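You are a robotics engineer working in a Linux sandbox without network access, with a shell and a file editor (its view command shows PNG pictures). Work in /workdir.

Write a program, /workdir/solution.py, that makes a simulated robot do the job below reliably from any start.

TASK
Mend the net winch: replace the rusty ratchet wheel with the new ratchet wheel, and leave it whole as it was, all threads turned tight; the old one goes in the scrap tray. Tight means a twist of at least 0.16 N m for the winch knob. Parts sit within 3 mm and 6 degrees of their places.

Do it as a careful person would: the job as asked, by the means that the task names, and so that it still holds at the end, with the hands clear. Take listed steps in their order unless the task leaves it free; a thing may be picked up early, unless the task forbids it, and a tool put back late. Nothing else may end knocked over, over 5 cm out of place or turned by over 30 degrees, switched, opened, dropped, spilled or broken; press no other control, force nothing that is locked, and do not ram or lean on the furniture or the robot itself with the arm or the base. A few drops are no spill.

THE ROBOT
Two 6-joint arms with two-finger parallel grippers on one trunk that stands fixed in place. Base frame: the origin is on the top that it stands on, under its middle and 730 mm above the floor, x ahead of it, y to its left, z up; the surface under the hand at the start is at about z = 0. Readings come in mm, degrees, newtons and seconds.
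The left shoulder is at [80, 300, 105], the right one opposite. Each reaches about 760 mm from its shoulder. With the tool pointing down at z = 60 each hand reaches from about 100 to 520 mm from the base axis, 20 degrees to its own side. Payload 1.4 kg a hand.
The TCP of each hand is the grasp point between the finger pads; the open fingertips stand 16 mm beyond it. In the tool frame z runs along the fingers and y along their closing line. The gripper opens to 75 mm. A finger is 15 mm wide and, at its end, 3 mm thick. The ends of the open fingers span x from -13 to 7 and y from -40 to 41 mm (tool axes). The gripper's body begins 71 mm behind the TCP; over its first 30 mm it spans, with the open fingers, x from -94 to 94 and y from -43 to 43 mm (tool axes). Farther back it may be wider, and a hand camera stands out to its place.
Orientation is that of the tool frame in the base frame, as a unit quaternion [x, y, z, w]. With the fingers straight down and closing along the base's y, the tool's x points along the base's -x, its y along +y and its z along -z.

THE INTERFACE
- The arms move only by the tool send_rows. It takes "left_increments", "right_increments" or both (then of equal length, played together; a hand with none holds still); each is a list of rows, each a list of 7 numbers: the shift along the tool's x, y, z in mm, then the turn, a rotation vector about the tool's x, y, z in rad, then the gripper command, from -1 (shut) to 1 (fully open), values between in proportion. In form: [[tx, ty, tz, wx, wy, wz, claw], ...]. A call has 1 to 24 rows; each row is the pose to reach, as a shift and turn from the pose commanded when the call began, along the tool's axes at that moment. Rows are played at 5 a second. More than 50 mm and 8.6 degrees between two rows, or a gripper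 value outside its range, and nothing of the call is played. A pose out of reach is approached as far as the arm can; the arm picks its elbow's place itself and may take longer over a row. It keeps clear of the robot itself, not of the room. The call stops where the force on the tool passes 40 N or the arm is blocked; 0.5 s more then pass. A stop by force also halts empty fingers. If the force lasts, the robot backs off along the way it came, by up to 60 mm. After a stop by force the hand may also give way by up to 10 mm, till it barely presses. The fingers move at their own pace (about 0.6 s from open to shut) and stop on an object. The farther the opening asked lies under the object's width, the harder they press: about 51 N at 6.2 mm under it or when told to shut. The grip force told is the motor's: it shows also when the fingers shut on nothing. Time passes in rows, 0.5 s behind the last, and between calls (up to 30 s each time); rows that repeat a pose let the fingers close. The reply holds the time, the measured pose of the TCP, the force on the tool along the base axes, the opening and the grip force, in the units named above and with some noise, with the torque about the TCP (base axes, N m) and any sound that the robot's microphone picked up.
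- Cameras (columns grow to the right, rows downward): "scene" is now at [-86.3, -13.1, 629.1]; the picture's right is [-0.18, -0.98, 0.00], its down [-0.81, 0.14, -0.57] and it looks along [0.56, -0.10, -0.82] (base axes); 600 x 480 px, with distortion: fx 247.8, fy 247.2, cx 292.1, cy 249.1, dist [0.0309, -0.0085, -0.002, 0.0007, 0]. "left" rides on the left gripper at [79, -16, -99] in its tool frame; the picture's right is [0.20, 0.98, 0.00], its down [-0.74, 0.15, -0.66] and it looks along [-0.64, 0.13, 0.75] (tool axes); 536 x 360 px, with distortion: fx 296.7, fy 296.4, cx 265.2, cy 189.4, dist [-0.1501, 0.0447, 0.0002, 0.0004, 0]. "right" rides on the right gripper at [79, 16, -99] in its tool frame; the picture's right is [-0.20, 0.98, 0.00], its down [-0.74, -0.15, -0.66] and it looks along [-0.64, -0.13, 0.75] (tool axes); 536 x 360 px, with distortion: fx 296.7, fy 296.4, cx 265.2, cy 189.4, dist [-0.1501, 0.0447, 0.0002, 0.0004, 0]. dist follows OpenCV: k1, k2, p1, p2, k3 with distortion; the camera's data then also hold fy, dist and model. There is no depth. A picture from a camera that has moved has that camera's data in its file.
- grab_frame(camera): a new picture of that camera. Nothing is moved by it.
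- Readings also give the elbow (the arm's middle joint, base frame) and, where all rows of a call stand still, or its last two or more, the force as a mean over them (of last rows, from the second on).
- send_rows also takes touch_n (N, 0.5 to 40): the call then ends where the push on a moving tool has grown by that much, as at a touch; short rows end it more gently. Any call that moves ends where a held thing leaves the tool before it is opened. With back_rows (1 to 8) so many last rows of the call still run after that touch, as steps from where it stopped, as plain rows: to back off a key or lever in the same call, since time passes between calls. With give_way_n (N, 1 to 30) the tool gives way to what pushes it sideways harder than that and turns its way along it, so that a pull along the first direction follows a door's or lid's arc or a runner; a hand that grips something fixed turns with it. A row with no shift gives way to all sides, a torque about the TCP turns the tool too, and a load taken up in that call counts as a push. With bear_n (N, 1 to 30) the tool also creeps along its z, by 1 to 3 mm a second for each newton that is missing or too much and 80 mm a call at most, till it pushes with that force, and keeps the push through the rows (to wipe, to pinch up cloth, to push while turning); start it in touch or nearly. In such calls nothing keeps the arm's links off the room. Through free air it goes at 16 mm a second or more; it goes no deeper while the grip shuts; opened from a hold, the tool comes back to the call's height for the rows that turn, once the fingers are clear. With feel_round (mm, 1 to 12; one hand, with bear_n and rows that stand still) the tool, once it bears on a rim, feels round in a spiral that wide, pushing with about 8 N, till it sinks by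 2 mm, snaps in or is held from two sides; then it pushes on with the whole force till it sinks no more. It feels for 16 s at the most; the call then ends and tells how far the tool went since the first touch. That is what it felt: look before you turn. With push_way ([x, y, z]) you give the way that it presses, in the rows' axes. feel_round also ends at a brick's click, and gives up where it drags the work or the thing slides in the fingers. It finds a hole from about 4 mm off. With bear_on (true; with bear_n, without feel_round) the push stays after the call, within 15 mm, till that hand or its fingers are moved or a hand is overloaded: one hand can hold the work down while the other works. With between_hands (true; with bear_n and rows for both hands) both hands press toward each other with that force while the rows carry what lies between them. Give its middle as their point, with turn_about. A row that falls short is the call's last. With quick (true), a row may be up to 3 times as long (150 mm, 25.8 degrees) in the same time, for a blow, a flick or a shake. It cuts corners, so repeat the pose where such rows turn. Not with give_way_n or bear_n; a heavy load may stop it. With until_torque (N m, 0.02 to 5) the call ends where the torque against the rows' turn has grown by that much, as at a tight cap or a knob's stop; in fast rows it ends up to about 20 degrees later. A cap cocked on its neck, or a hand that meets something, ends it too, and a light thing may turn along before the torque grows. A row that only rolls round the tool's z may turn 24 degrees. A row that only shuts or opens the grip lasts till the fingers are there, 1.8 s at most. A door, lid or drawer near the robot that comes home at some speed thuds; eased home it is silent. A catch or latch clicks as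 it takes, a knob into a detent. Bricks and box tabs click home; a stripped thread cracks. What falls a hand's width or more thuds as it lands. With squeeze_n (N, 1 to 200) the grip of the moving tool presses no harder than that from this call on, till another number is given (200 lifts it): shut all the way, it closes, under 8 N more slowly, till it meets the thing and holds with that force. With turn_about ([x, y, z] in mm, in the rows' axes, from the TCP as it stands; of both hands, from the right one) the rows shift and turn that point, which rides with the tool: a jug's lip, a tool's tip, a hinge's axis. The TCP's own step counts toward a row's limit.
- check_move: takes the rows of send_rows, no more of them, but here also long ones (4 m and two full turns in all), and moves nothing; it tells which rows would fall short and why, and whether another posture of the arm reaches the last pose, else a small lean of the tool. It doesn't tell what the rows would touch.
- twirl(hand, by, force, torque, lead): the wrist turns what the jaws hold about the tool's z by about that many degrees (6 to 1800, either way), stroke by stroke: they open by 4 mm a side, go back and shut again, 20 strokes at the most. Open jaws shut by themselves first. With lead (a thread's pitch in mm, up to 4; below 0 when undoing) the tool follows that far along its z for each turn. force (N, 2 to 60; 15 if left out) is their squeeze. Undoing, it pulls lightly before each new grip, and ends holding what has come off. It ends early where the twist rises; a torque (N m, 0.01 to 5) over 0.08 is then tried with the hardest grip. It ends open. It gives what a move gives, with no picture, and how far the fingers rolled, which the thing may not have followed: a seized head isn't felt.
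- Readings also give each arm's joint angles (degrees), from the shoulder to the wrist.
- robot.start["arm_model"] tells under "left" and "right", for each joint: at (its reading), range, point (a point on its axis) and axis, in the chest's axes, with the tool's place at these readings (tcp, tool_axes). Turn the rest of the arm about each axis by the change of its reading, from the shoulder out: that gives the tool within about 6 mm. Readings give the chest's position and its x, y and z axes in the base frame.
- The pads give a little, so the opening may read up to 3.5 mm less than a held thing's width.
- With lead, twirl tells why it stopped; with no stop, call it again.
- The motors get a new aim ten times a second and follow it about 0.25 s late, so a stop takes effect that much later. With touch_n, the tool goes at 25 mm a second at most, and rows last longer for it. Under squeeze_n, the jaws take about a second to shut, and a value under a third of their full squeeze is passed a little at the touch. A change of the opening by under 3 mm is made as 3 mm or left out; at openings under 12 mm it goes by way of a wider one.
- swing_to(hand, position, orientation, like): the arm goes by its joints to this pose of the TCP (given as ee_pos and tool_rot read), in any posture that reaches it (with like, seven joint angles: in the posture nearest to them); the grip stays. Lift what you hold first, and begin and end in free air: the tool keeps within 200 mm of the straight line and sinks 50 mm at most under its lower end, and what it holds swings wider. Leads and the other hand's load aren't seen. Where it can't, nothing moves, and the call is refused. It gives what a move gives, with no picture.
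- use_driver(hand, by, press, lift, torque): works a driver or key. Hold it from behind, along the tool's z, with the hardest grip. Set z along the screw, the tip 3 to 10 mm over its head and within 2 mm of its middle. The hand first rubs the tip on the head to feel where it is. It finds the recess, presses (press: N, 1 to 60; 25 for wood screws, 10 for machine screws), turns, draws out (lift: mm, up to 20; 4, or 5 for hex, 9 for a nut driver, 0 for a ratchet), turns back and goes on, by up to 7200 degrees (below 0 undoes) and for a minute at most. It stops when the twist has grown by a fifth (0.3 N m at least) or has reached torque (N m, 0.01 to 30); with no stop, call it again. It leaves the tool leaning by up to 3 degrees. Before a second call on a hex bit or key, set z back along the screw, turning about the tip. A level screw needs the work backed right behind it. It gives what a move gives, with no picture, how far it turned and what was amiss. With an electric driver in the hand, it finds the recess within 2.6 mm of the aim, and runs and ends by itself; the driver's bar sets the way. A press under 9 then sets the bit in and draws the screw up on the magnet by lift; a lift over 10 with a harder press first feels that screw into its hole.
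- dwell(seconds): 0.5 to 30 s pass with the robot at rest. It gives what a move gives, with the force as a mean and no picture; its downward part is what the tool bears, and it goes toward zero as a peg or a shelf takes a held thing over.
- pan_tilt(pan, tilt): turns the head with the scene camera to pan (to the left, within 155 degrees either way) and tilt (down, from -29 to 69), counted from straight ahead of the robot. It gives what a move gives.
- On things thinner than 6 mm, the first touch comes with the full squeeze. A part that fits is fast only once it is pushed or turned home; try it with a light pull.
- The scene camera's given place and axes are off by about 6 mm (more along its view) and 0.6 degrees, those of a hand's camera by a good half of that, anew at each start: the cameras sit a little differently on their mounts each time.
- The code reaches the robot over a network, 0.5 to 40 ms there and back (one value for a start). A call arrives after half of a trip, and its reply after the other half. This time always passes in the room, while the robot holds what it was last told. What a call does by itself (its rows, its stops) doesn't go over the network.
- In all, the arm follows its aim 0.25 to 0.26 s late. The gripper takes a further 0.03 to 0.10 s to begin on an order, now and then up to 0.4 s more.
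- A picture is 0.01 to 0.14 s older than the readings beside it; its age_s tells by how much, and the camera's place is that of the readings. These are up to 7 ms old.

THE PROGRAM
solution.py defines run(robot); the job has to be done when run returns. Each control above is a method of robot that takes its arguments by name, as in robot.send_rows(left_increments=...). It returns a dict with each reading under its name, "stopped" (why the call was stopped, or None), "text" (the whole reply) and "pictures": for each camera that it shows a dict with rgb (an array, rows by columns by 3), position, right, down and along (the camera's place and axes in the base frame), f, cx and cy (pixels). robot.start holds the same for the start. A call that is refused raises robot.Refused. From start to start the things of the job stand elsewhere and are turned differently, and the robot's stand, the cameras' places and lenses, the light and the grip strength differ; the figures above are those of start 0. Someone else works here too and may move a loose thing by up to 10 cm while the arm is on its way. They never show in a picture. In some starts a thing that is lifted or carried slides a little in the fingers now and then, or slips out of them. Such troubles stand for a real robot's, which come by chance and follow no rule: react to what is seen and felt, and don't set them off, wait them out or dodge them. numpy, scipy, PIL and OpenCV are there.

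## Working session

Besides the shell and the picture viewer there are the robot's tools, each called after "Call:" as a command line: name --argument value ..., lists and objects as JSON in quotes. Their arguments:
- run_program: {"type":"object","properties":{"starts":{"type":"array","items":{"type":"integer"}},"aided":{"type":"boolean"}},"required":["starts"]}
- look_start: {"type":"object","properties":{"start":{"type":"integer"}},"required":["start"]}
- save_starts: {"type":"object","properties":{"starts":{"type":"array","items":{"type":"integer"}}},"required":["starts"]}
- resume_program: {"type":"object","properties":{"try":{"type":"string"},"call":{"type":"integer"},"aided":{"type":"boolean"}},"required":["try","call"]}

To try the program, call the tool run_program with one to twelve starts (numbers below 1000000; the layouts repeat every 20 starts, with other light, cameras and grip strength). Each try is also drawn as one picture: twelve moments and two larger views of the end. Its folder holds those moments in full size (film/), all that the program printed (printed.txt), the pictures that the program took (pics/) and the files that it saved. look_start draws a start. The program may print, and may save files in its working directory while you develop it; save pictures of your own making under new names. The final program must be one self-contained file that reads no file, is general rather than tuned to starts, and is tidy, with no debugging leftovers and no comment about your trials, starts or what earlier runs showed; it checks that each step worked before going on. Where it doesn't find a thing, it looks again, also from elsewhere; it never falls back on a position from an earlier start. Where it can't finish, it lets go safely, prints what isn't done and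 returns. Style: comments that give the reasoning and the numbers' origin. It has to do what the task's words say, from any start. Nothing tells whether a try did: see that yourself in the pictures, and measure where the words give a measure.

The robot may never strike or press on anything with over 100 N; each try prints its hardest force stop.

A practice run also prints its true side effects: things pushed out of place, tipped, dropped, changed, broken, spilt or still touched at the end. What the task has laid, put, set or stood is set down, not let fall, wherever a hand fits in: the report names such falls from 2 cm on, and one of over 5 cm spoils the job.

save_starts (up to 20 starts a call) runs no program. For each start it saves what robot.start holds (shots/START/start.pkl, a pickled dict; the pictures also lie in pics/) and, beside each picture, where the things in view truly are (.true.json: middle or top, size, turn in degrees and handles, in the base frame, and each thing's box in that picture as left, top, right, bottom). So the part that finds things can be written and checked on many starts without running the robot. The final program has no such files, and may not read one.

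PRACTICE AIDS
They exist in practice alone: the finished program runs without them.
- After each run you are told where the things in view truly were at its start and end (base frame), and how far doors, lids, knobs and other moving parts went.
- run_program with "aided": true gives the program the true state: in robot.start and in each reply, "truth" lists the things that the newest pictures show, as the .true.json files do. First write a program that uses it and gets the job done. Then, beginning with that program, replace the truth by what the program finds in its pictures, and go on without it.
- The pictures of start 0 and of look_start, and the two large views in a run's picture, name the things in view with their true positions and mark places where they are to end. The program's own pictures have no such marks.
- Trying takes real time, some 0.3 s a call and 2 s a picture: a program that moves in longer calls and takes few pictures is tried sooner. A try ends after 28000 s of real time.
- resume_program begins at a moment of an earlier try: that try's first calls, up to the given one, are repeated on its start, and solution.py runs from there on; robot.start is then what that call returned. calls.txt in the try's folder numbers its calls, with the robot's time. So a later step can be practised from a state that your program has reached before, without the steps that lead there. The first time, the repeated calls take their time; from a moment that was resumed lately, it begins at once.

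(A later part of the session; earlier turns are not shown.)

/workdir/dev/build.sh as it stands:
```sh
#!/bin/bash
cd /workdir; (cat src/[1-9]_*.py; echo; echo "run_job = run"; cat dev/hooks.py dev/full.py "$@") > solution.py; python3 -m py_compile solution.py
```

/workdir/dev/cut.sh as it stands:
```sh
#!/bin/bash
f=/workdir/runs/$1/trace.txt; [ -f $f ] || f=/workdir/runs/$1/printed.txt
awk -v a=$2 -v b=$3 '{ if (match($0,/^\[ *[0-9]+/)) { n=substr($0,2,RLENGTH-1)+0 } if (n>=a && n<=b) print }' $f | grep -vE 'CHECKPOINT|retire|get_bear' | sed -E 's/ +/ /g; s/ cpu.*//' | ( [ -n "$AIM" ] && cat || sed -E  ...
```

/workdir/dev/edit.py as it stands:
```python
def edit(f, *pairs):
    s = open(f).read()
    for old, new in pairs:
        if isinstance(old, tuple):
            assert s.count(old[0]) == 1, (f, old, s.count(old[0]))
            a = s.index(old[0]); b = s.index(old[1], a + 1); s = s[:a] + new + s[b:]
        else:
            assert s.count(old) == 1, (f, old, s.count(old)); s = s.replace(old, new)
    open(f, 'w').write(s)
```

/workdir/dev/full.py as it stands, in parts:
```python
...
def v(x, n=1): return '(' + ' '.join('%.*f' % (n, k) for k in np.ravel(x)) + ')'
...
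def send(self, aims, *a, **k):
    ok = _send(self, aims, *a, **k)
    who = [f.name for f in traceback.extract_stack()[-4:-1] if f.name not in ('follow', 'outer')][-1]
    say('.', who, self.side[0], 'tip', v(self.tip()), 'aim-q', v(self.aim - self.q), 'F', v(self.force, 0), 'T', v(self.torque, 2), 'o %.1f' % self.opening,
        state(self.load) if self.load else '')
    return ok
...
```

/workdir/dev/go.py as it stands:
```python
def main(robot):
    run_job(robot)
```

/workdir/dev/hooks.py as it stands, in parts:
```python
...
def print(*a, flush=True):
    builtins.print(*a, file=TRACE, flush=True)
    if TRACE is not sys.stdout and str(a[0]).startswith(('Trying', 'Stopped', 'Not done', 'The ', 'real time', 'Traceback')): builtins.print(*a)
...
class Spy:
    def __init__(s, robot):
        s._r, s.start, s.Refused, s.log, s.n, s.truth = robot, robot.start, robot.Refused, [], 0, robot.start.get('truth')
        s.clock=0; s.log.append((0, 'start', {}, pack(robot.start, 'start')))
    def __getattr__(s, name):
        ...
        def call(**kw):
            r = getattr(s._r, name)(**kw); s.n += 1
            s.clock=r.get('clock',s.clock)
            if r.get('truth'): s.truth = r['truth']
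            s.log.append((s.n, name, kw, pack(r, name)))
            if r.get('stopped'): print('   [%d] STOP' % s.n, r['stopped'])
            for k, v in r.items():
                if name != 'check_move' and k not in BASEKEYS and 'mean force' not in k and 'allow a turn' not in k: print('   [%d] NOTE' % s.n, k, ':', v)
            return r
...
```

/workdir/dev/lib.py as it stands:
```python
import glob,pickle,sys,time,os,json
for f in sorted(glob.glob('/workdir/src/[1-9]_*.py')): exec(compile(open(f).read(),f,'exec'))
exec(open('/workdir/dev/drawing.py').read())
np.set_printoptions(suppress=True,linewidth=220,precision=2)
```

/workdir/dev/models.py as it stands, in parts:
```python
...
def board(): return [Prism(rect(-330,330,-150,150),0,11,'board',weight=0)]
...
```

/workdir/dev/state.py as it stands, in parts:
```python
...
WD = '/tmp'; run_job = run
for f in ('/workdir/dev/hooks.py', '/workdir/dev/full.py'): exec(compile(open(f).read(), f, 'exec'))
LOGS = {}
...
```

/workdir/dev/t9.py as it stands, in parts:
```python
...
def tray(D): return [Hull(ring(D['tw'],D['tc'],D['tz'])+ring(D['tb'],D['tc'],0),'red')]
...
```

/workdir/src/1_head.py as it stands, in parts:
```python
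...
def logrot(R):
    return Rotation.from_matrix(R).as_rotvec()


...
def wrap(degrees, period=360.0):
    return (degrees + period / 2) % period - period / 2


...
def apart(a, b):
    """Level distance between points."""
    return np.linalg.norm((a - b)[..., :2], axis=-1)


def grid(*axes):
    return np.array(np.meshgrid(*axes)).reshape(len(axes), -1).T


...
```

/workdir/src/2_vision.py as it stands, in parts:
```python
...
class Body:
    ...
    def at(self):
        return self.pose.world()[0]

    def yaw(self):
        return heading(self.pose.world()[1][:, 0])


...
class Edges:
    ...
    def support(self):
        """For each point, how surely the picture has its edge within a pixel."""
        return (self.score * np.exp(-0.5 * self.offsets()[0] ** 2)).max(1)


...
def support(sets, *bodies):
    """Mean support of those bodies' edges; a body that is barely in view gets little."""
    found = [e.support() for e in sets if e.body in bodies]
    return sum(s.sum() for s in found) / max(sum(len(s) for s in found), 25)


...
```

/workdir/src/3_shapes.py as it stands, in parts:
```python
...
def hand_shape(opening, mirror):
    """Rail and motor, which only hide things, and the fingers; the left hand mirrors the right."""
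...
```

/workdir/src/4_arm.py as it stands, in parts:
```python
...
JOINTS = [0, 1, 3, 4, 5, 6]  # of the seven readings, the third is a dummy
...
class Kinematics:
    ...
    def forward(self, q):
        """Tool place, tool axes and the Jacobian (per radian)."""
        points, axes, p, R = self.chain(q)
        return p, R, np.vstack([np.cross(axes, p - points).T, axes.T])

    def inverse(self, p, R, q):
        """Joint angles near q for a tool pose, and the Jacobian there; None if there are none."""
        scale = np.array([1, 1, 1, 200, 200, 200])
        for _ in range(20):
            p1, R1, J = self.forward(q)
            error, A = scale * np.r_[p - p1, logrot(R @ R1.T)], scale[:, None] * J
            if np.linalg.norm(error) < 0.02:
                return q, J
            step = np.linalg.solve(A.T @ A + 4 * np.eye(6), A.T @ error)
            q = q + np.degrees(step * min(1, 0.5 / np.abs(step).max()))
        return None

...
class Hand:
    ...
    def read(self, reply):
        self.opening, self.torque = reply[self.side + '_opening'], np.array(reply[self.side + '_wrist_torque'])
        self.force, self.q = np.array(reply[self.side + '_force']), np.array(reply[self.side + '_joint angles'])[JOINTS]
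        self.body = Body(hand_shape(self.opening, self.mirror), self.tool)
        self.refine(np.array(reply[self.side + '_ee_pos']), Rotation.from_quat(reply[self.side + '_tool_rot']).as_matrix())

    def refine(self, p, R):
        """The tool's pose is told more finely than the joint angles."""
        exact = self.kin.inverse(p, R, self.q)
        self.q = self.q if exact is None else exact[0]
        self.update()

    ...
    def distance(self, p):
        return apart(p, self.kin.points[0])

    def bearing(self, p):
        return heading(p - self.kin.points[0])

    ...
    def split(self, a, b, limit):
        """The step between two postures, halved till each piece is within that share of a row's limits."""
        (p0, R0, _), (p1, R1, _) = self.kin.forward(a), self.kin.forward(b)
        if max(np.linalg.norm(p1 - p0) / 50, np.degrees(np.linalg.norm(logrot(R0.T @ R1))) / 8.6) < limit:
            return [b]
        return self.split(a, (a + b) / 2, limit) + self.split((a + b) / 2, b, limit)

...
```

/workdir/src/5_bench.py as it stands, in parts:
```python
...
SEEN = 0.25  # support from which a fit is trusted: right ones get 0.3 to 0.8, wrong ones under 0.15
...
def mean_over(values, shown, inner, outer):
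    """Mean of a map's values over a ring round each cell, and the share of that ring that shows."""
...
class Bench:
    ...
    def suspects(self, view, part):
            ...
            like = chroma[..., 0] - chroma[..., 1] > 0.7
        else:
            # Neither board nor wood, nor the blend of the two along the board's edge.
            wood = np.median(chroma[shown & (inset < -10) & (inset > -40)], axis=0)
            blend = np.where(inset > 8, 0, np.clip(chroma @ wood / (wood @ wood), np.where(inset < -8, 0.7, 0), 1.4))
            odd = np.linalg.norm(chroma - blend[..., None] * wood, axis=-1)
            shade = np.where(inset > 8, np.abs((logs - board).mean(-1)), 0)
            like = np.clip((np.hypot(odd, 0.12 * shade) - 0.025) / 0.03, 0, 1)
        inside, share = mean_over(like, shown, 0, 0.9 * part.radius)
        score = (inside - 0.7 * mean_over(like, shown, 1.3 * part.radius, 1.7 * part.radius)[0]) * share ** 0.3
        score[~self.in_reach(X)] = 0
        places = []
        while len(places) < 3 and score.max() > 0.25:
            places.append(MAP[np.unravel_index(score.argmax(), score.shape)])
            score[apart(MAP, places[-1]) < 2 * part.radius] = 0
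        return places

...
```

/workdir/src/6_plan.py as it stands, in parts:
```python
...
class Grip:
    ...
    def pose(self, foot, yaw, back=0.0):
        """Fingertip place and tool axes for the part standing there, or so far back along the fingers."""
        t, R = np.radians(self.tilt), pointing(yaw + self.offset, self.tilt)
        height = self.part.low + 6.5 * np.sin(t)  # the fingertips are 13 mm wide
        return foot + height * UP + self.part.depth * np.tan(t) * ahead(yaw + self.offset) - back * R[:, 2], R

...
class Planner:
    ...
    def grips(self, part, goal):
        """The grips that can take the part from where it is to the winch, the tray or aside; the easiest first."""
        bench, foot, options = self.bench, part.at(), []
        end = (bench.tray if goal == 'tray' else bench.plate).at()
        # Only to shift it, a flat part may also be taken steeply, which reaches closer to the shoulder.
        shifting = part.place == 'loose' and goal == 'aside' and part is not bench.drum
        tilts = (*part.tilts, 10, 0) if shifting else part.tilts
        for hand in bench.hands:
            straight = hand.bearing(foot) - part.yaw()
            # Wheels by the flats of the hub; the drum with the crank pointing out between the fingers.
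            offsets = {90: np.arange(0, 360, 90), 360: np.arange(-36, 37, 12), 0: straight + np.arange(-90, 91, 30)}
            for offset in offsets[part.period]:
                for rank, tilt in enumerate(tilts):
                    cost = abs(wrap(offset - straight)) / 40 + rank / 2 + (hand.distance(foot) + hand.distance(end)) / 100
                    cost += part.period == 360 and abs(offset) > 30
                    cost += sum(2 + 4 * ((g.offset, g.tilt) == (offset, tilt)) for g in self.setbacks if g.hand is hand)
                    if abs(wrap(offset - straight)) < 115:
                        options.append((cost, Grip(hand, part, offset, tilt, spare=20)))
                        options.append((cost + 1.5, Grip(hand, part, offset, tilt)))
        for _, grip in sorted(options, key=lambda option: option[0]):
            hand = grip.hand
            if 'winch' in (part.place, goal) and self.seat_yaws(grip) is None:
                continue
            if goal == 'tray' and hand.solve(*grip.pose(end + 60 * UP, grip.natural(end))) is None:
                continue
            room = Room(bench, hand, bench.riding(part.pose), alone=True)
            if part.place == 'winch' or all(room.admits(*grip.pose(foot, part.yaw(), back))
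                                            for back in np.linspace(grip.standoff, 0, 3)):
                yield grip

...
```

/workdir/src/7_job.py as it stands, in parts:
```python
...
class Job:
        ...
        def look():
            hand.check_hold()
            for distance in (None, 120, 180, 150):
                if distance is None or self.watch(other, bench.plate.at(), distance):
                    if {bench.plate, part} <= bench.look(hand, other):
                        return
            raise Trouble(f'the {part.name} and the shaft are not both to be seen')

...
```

```bash
cd /workdir && for x in 4_arm.py:116 5_bench.py:13 5_bench.py:270 6_plan.py:57 6_plan.py:76 6_plan.py:165 6_plan.py:200 7_job.py:85 7_job.py:129 7_job.py:163; do f=${x%:*}; n=${x#*:}; echo "-- $x"; sed -n "$((n-1)),$((n+1))p" src/$f; done
```

```text
-- 4_arm.py:116
        self.body = Body(hand_shape(self.opening, self.mirror), self.tool)
        self.refine(np.array(reply[self.side + '_ee_pos']), Rotation.from_quat(reply[self.side + '_tool_rot']).as_matrix())

-- 5_bench.py:13
    ring = ((radius >= inner) & (radius <= outer)).astype(float)
    total, count = (cv2.filter2D(x * shown.astype(float), -1, ring, borderType=cv2.BORDER_CONSTANT) for x in (values, 1))
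    return total / np.maximum(count, 1), np.abs(count) / ring.sum()
-- 5_bench.py:270
            hand.update()
        return {part for head in heads if head not in missing for part in groups[head] if support(sets, part) > SEEN * 0.8}

-- 6_plan.py:57
        (p0, R0, _), (p1, R1, _) = self.hand.kin.forward(a), self.hand.kin.forward(b)
        return max(np.linalg.norm(p1 - p0) / 40, np.degrees(np.linalg.norm(logrot(R0.T @ R1))) / 7.5, np.abs(b - a).max() / 14)

-- 6_plan.py:76
        for rows, route in sorted(timed, key=lambda t: sum(t[0])):
            fine = [q for n, a, b in zip(rows, route, route[1:]) if n > 1e-6 for q in np.linspace(a, b, 2 * int(n + 1) + 1)[1:]]
            if refusals < 6 and all(map(free, fine)):
-- 6_plan.py:165
                for rank, tilt in enumerate(tilts):
                    cost = abs(wrap(offset - straight)) / 40 + rank / 2 + (hand.distance(foot) + hand.distance(end)) / 100
                    cost += part.period == 360 and abs(offset) > 30
-- 6_plan.py:200
        gap = cdist(places[:, :2], Room(bench, grip.hand).tops[:, :2]).min(1) - grip.part.radius
        lanes = np.vstack([np.linspace(hand.kin.points[0], p, 25) for hand in bench.hands for p in (shaft, bench.tray.at())
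                           if p is shaft or hand.side == 'left'])
-- 7_job.py:85
            return
        for p in [last, *(bench.board.at() + bench.board.pose.R @ [x, y, 0] for y in (-220, 0, 220) for x in (-70, 70))]:
            bench.stand(part, p, part.yaw())
-- 7_job.py:129
            hand.move(grip.pose(p, yaw, back=35 if part.period else 20), pace=18)
            if part in self.bench.look(hand, seek=part) and apart(part.at(), p) < 8 and abs(wrap(part.yaw() - yaw)) < 10:
                tip, R = grip.pose(part.at(), part.yaw())
-- 7_job.py:163
    def lower(self, hand, p, yaw):
        """Lower the load till its foot rests at about p; aiming 8 mm deeper presses with some 3 N. Returns its height."""
        for deeper in (8, 16):
```

```bash
cd /workdir && python3 - <<'EOF'
exec(open('/workdir/dev/edit.py').read())
edit('src/4_arm.py',
 ('''        self.opening, self.torque = reply[self.side + '_opening'], np.array(reply[self.side + '_wrist_torque'])
        self.force, self.q = np.array(reply[self.side + '_force']), np.array(reply[self.side + '_joint angles'])[JOINTS]
        self.body = Body(hand_shape(self.opening, self.mirror), self.tool)
        self.refine(np.array(reply[self.side + '_ee_pos']), Rotation.from_quat(reply[self.side + '_tool_rot']).as_matrix())
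''', '''        self.opening, self.torque, angles, p, quaternion = (
            np.array(reply[f'{self.side}_{name}'])
            for name in ('opening', 'wrist_torque', 'joint angles', 'ee_pos', 'tool_rot'))
        self.q, self.body = angles[JOINTS], Body(hand_shape(self.opening, self.mirror), self.tool)
        self.refine(p, Rotation.from_quat(quaternion).as_matrix())
'''),
 ('''        (p0, R0, _), (p1, R1, _) = self.kin.forward(a), self.kin.forward(b)
        if max(np.linalg.norm(p1 - p0) / 50, np.degrees(np.linalg.norm(logrot(R0.T @ R1))) / 8.6) < limit:
''', '''        mm, degrees = self.kin.step(a, b)
        if max(mm / 50, degrees / 8.6) < limit:
'''),
 ('''    def inverse(self, p, R, q):''', '''    def step(self, a, b):
        """How far the tool shifts and turns between two postures."""
        (p0, R0, _), (p1, R1, _) = self.forward(a), self.forward(b)
        return np.linalg.norm(p1 - p0), np.degrees(np.linalg.norm(logrot(R0.T @ R1)))

    def inverse(self, p, R, q):'''))
edit('src/5_bench.py',
 ('''    total, count = (cv2.filter2D(x * shown.astype(float), -1, ring, borderType=cv2.BORDER_CONSTANT) for x in (values, 1))
''', '''    total, count = (cv2.filter2D(x * shown, -1, ring, borderType=cv2.BORDER_CONSTANT) for x in (values, 1.0))
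'''),
 ('''        return {part for head in heads if head not in missing for part in groups[head] if support(sets, part) > SEEN * 0.8}
''', '''        found = [part for head in heads if head not in missing for part in groups[head]]
        return {part for part in found if support(sets, part) > SEEN * 0.8}
'''),
 ("inside, share = mean_over(like, shown, 0, 0.9 * part.radius)", "like = like.astype(float)\n        inside, share = mean_over(like, shown, 0, 0.9 * part.radius)"))
edit('src/6_plan.py',
 ('''        (p0, R0, _), (p1, R1, _) = self.hand.kin.forward(a), self.hand.kin.forward(b)
        return max(np.linalg.norm(p1 - p0) / 40, np.degrees(np.linalg.norm(logrot(R0.T @ R1))) / 7.5, np.abs(b - a).max() / 14)
''', '''        mm, degrees = self.hand.kin.step(a, b)
        return max(mm / 40, degrees / 7.5, np.abs(b - a).max() / 14)
'''),
 ('''            fine = [q for n, a, b in zip(rows, route, route[1:]) if n > 1e-6 for q in np.linspace(a, b, 2 * int(n + 1) + 1)[1:]]
''', '''            fine = [q for n, a, b in zip(rows, route, route[1:]) if n > 1e-6
                    for q in np.linspace(a, b, 2 * int(n + 1) + 1)[1:]]  # two postures a row
'''),
 ('''            straight = hand.bearing(foot) - part.yaw()
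''', '''            straight, far = hand.bearing(foot) - part.yaw(), hand.distance(foot) + hand.distance(end)
'''),
 ("rank / 2 + (hand.distance(foot) + hand.distance(end)) / 100", "rank / 2 + far / 100"),
 ('''        lanes = np.vstack([np.linspace(hand.kin.points[0], p, 25) for hand in bench.hands for p in (shaft, bench.tray.at())
                           if p is shaft or hand.side == 'left'])
''', '''        ways = [(hand, shaft) for hand in bench.hands] + [(bench.hands[0], bench.tray.at())]
        lanes = np.vstack([np.linspace(hand.kin.points[0], p, 25) for hand, p in ways])
'''))
edit('src/7_job.py',
 ('''        for p in [last, *(bench.board.at() + bench.board.pose.R @ [x, y, 0] for y in (-220, 0, 220) for x in (-70, 70))]:
''', '''        for p in [last, *(bench.board.at() + grid((-70, 70), (-220, 0, 220), [0]) @ bench.board.pose.R.T)]:
'''),
 ('''            if part in self.bench.look(hand, seek=part) and apart(part.at(), p) < 8 and abs(wrap(part.yaw() - yaw)) < 10:
''', '''            seen = self.bench.look(hand, seek=part)
            if part in seen and apart(part.at(), p) < 8 and abs(wrap(part.yaw() - yaw)) < 10:
'''),
 ('''        """Lower the load till its foot rests at about p; aiming 8 mm deeper presses with some 3 N. Returns its height."""
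        for deeper in (8, 16):
''', '''        """Lower the load till its foot rests at about p, and return its height."""
        for deeper in (8, 16):  # aiming 8 mm deeper presses with some 3 to 8 N
'''))
edit('dev/full.py', ("'F', v(self.force, 0), ", "'F', v(SPY.last[self.side + '_force'], 0), "))
edit('dev/hooks.py', ("            s.clock=r.get('clock',s.clock)\n", "            s.clock=r.get('clock',s.clock)\n            if 'left_force' in r: s.last = r\n"),
  ("        s.clock=0; ", "        s.last=robot.start; s.clock=0; "),
  ("and 'mean force' not in k", "and 'mean force' not in k and 'so far' not in k"))
EOF
python3 - <<'EOF'
import numpy as np
print((np.ones(2,bool)*1.0).dtype, (np.ones(2,np.float32)*np.ones(2,bool)).dtype)
EOF
awk 'length > 120 {print FILENAME": "FNR": "length}' src/*; sed -n 108,128p src/5_bench.py
```

```text
float64 float32
    def suspects(self, view, part):
        """Up to three places, the likeliest first, where a blob of the part's colour and size is to be seen."""
        X = MAP + (BOARD_TOP + min(part.points[:, 2].max() / 2, 15)) * UP
        uv, rays = view.project(X), (X - view.eye()).reshape(-1, 3)
        logs = np.log(view.sample(uv) + 10)
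        chroma = logs - logs.mean(-1, keepdims=True)
        others = [body for body in self.scene()[2:] if body not in self.riding(part.pose)]
        hidden = (cast(others, view.eye(), unit(rays))[1] >= 0).reshape(X.shape[:2])
        shown = view.inside(uv) & ~cv2.dilate(hidden.astype(np.uint8), np.ones((5, 5))).astype(bool)
        inset = self.inset(X)
        board = np.median(logs[shown & (inset > 15)], axis=0)
        # Hues are taken against the board's, which cancels the colour cast.
        chroma -= board - board.mean()
        if part is self.plate:
            like = chroma[..., 2] - chroma[..., 0] > 0.3
        elif part is self.tray:
            like = chroma[..., 0] - chroma[..., 1] > 0.7
        else:
            # Neither board nor wood, nor the blend of the two along the board's edge.
            wood = np.median(chroma[shown & (inset < -10) & (inset > -40)], axis=0)
            blend = np.where(inset > 8, 0, np.clip(chroma @ wood / (wood @ wood), np.where(inset < -8, 0.7, 0), 1.4))
```

```bash
cd /workdir && python3 - <<'EOF'
exec(open('/workdir/dev/edit.py').read())
edit('src/5_bench.py', ("like = like.astype(float)\n        ", ""), ("for x in (values, 1.0))", "for x in (1.0 * values, 1.0))"))
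EOF
dev/cut.sh 022_start44 129 150 200 | grep -vE "\] winch \("; echo; dev/cut.sh 022_start46 57 70 200 | grep -vE "\] winch \("; grep -l "held thing left" runs/*/trace.txt runs/*/printed.txt
```

```text
[129 199s] LOOK l d(0.1 -0.5 0.6) r(-0.2 -0.1 -0.1) drum:0.82 crank:0.53
[129 199s] drum (414.0 212.7 11.0)/-14.4/0.0 T-est (-3.0 -1.7 -0.6)/0/0
[130 201s] . move l tip (403.5 215.3 64.9) F (-0 -1 2) T (-0.05 0.07 0.01) o 75.0 
[131 201s] LOOK l d(-0.1 -0.6 0.4) r(-0.1 0.1 -0.1) drum:0.74 crank:0.48
[131 201s] drum (413.4 211.8 10.9)/-14.5/0.0 T-est (-2.4 -0.8 -0.5)/1/0
[132 203s] . move l tip (422.2 209.6 37.5) F (1 1 3) T (-0.03 0.06 -0.01) o 75.0 
[133 205s] . shut l tip (422.7 209.2 37.5) F (-1 1 3) T (-0.08 0.10 0.01) o 55.2 
 [134] STOP stopped in row 5 (left hand): the held thing left the tool; the commanded pose is now the measured one
 [134] NOTE stopped in row 5 (left hand) : the held thing left the tool; the commanded pose is now the measured one
[135 207s] . move l tip (443.3 204.4 88.4) F (-3 1 -1) T (-0.03 -0.03 -0.02) o 0.0 drum (436.4 205.9 61.1)/-14.3/5.9 T-est (-22.8 4.9 -50.5)/-1/0
[135 207s] !! carry Slipped the drum has slipped from the left hand
Trying again: the drum has slipped from the left hand
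[135 207s] free_hands
[135 207s] let_go left
[136 209s] . relax l tip (443.3 204.4 88.4) F (-2 1 -1) T (-0.02 -0.03 -0.04) o 75.0 
[137 210s] . move l tip (406.8 213.9 133.5) F (-1 1 -3) T (-0.03 -0.10 -0.03) o 75.0 
[137 210s] locate drum
[137 210s] watcher (436.4 205.9 11.0) 90
[137 210s] watch left (436.4 205.9 11.0) 90
[137 210s] travel left (349.1 227.7 150.0) .
[139 212s] . travel l tip (350.6 227.1 151.4) F (-2 2 -3) T (-0.06 -0.05 -0.07) o 75.0 
[140 212s] LOOK l d(-0.3 -0.4 0.4) r(-0.2 0.0 0.1) drum:0.85 crank:0.50
[140 212s] drum (411.8 213.2 11.0)/-15.0/0.0 T-est (-1.8 -1.2 -0.6)/-0/0
[140 212s] carry drum winch
[140 212s] take drum winch
[140 212s] approach drum winch
[140 212s] reach_for drum winch
[140 212s] travel left (358.5 227.5 125.8) . [[(374.1 223.3 103.5),.],[(389.7 219.1 81.3),.],[(405.3 215.0 59.1),.]]
[142 213s] . travel l tip (358.0 226.8 125.8) F (3 -2 2) T (0.04 0.11 0.08) o 75.0 
[143 213s] LOOK l d(0.3 -0.0 -0.2) r(0.0 -0.1 -0.1) drum:0.83 crank:0.52
[143 213s] drum (412.9 214.4 11.0)/-15.0/0.0 T-est (-2.9 -2.4 -0.6)/0/0
[144 215s] . move l tip (402.2 216.9 65.1) F (-0 -1 2) T (-0.01 0.08 0.02) o 75.0 
[145 215s] LOOK l d(0.1 0.1 0.3) r(0.0 -0.0 0.0) drum:0.74 crank:0.49
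[145 215s] drum (412.3 214.2 11.0)/-15.1/0.0 T-est (-2.3 -2.2 -0.6)/0/0
[146 217s] . move l tip (421.8 212.0 37.1) F (0 -1 3) T (0.02 0.10 0.07) o 75.0 
[147 219s] . shut l tip (422.1 211.7 37.2) F (-0 -2 2) T (0.06 0.05 0.08) o 55.2 
[148 220s] . move l tip (423.3 211.7 60.5) F (-0 -2 -8) T (-0.01 -0.03 0.06) o 55.2 drum (413.5 214.4 34.3)/-15.0/0.1 T-est (-2.5 -2.3 -1.9)/-0/1
[148 220s] put_on Grip(left drum off 0 tilt 36)
[148 220s] thread_on Grip(left drum off 0 tilt 36) -46.1
[148 220s] travel left (313.7 69.3 173.2) .
[150 223s] . travel l tip (312.1 67.7 173.7) F (3 -3 -2) T (0.08 0.13 0.04) o 55.2 drum (305.1 75.0 147.6)/-46.4/0.1 T-est (-1.1 -1.1 -3.2)/-1/3
[150 223s] watch right (306.6 76.6 0.0)
[150 223s] travel right (272.4 -69.4 150.0) .

[ 57 129s] . nudge l tip (373.0 -2.6 68.1) F (-1 -0 2) T (-0.09 -0.07 0.04) o 74.7 
[ 58 130s] . nudge l tip (372.7 -1.9 67.1) F (-1 -0 1) T (-0.09 -0.04 0.06) o 74.7 
[ 59 132s] . shut l tip (372.3 -2.2 67.0) F (-1 -0 3) T (0.00 0.11 0.01) o 53.6 
[ 59 132s] take_off Grip(left drum off 12 tilt 36)
[ 59 132s] draw_off Grip(left drum off 12 tilt 36) -50.9 -50.9
 [60] STOP stopped in row 8 (left hand): the held thing left the tool; the commanded pose is now the measured one
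 [60] NOTE stopped in row 8 (left hand) : the held thing left the tool; the commanded pose is now the measured one
[ 61 136s] . move l tip (386.7 -13.1 170.6) F (-1 1 -1) T (-0.02 -0.01 -0.04) o 0.0 drum (381.2 -9.2 143.7)/-50.5/6.3 T-est (-26.4 10.3 -103.1)/-2/0
[ 61 136s] !! draw_off Slipped the drum has slipped from the left hand
[ 61 136s] !! take_off Slipped the drum has slipped from the left hand
[ 61 136s] !! carry Slipped the drum has slipped from the left hand
Trying again: the drum has slipped from the left hand
[ 61 136s] free_hands
[ 61 136s] let_go left
[ 62 137s] . relax l tip (386.8 -13.0 170.5) F (-2 2 -1) T (0.00 0.02 -0.03) o 75.1 
[ 63 138s] . move l tip (356.6 11.1 213.5) F (0 1 -1) T (-0.09 -0.09 -0.09) o 75.1 
[ 63 138s] locate drum
[ 63 138s] watcher (364.7 4.2 0.0) 150
[ 63 138s] watch left (364.7 4.2 0.0) 150
[ 63 138s] travel left (257.1 108.7 150.0) .
[ 65 140s] . travel l tip (257.0 109.8 150.7) F (1 -2 2) T (-0.05 -0.05 0.02) o 75.1 
[ 66 140s] LOOK l d(-0.4 -1.7 1.2) r(-0.3 -0.0 -0.2) winch:0.29 rusty:0.31
[ 67 140s] LOOK l d(-0.0 -0.0 0.1) r(0.0 0.0 -0.0) winch:0.50 rusty:0.44 drum:0.74 crank:0.48
[ 67 140s] carry drum aside
[ 67 140s] take drum aside
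[ 67 140s] approach drum aside
[ 67 140s] reach_for drum aside
[ 67 140s] travel left (343.1 23.3 119.4) . [[(350.3 17.0 106.3),.],[(357.5 10.7 93.1),.],[(364.7 4.5 80.0),.]]
[ 69 142s] . travel l tip (339.2 22.3 116.6) F (-3 3 -3) T (0.05 0.12 -0.08) o 75.1 
[ 70 142s] LOOK l d(0.3 1.1 -1.1) r(0.2 0.0 0.1) winch:0.53 rusty:0.47 drum:0.71 crank:0.46
[ 70 142s] drum (364.6 4.2 41.0)/-52.6/0.0 T-est (-12.5 -0.2 -0.6)/1/0
runs/021_start20/trace.txt
runs/021_start31/trace.txt
runs/022_start44/trace.txt
runs/022_start46/trace.txt
runs/018_start15/printed.txt
```

```bash
cd /workdir && python3 dev/mock.py 0 14 15 2>&1 | grep -c " ok "; CK=/workdir/runs/022_start31/ck_143_achieve.pkl python3 dev/replay.py runs/022_start42 dev/go.py 2>&1 | head -14 | cut -c1-160; dev/build.sh dev/go.py
```

```text
3
[  1   0s]  SPOT True winch (352.4 62.1 0.0)/-82.3/0.0 T-est (-14.1 -6.3 -0.0)/-1/0
[  1   0s]  SPOT True scrap (299.2 271.8 11.0)/0.8/0.0 T-est (-12.2 -7.8 0.0)/-1/0
[  1   0s]  SPOT True new w (324.5 -221.3 11.0)/28.1/0.0 T-est (-14.5 -4.7 -0.4)/20/0
CHECKPOINT 001_achieve call 1
[  1   0s]  achieve knob aside
[  1   0s]   carry knob aside
[  1   0s]    take knob aside
[  1   0s]     approach knob aside
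[  1   0s]      reach_for knob aside
[  1   0s]       retire right
[  1   0s]        travel right (277.6 -401.3 160.0) .
[  3   5s]         . travel r tip (277.2 -403.2 161.0) aim-q (-0.1 -0.6 0.8 -0.7 0.3 -0.2) F (2 0 2) T (0.04 0.05 -0.02) o 75.0 
[  3   5s]       get_bearings left
[  3   5s]        watch left (352.4 62.1 0.0) 150
```

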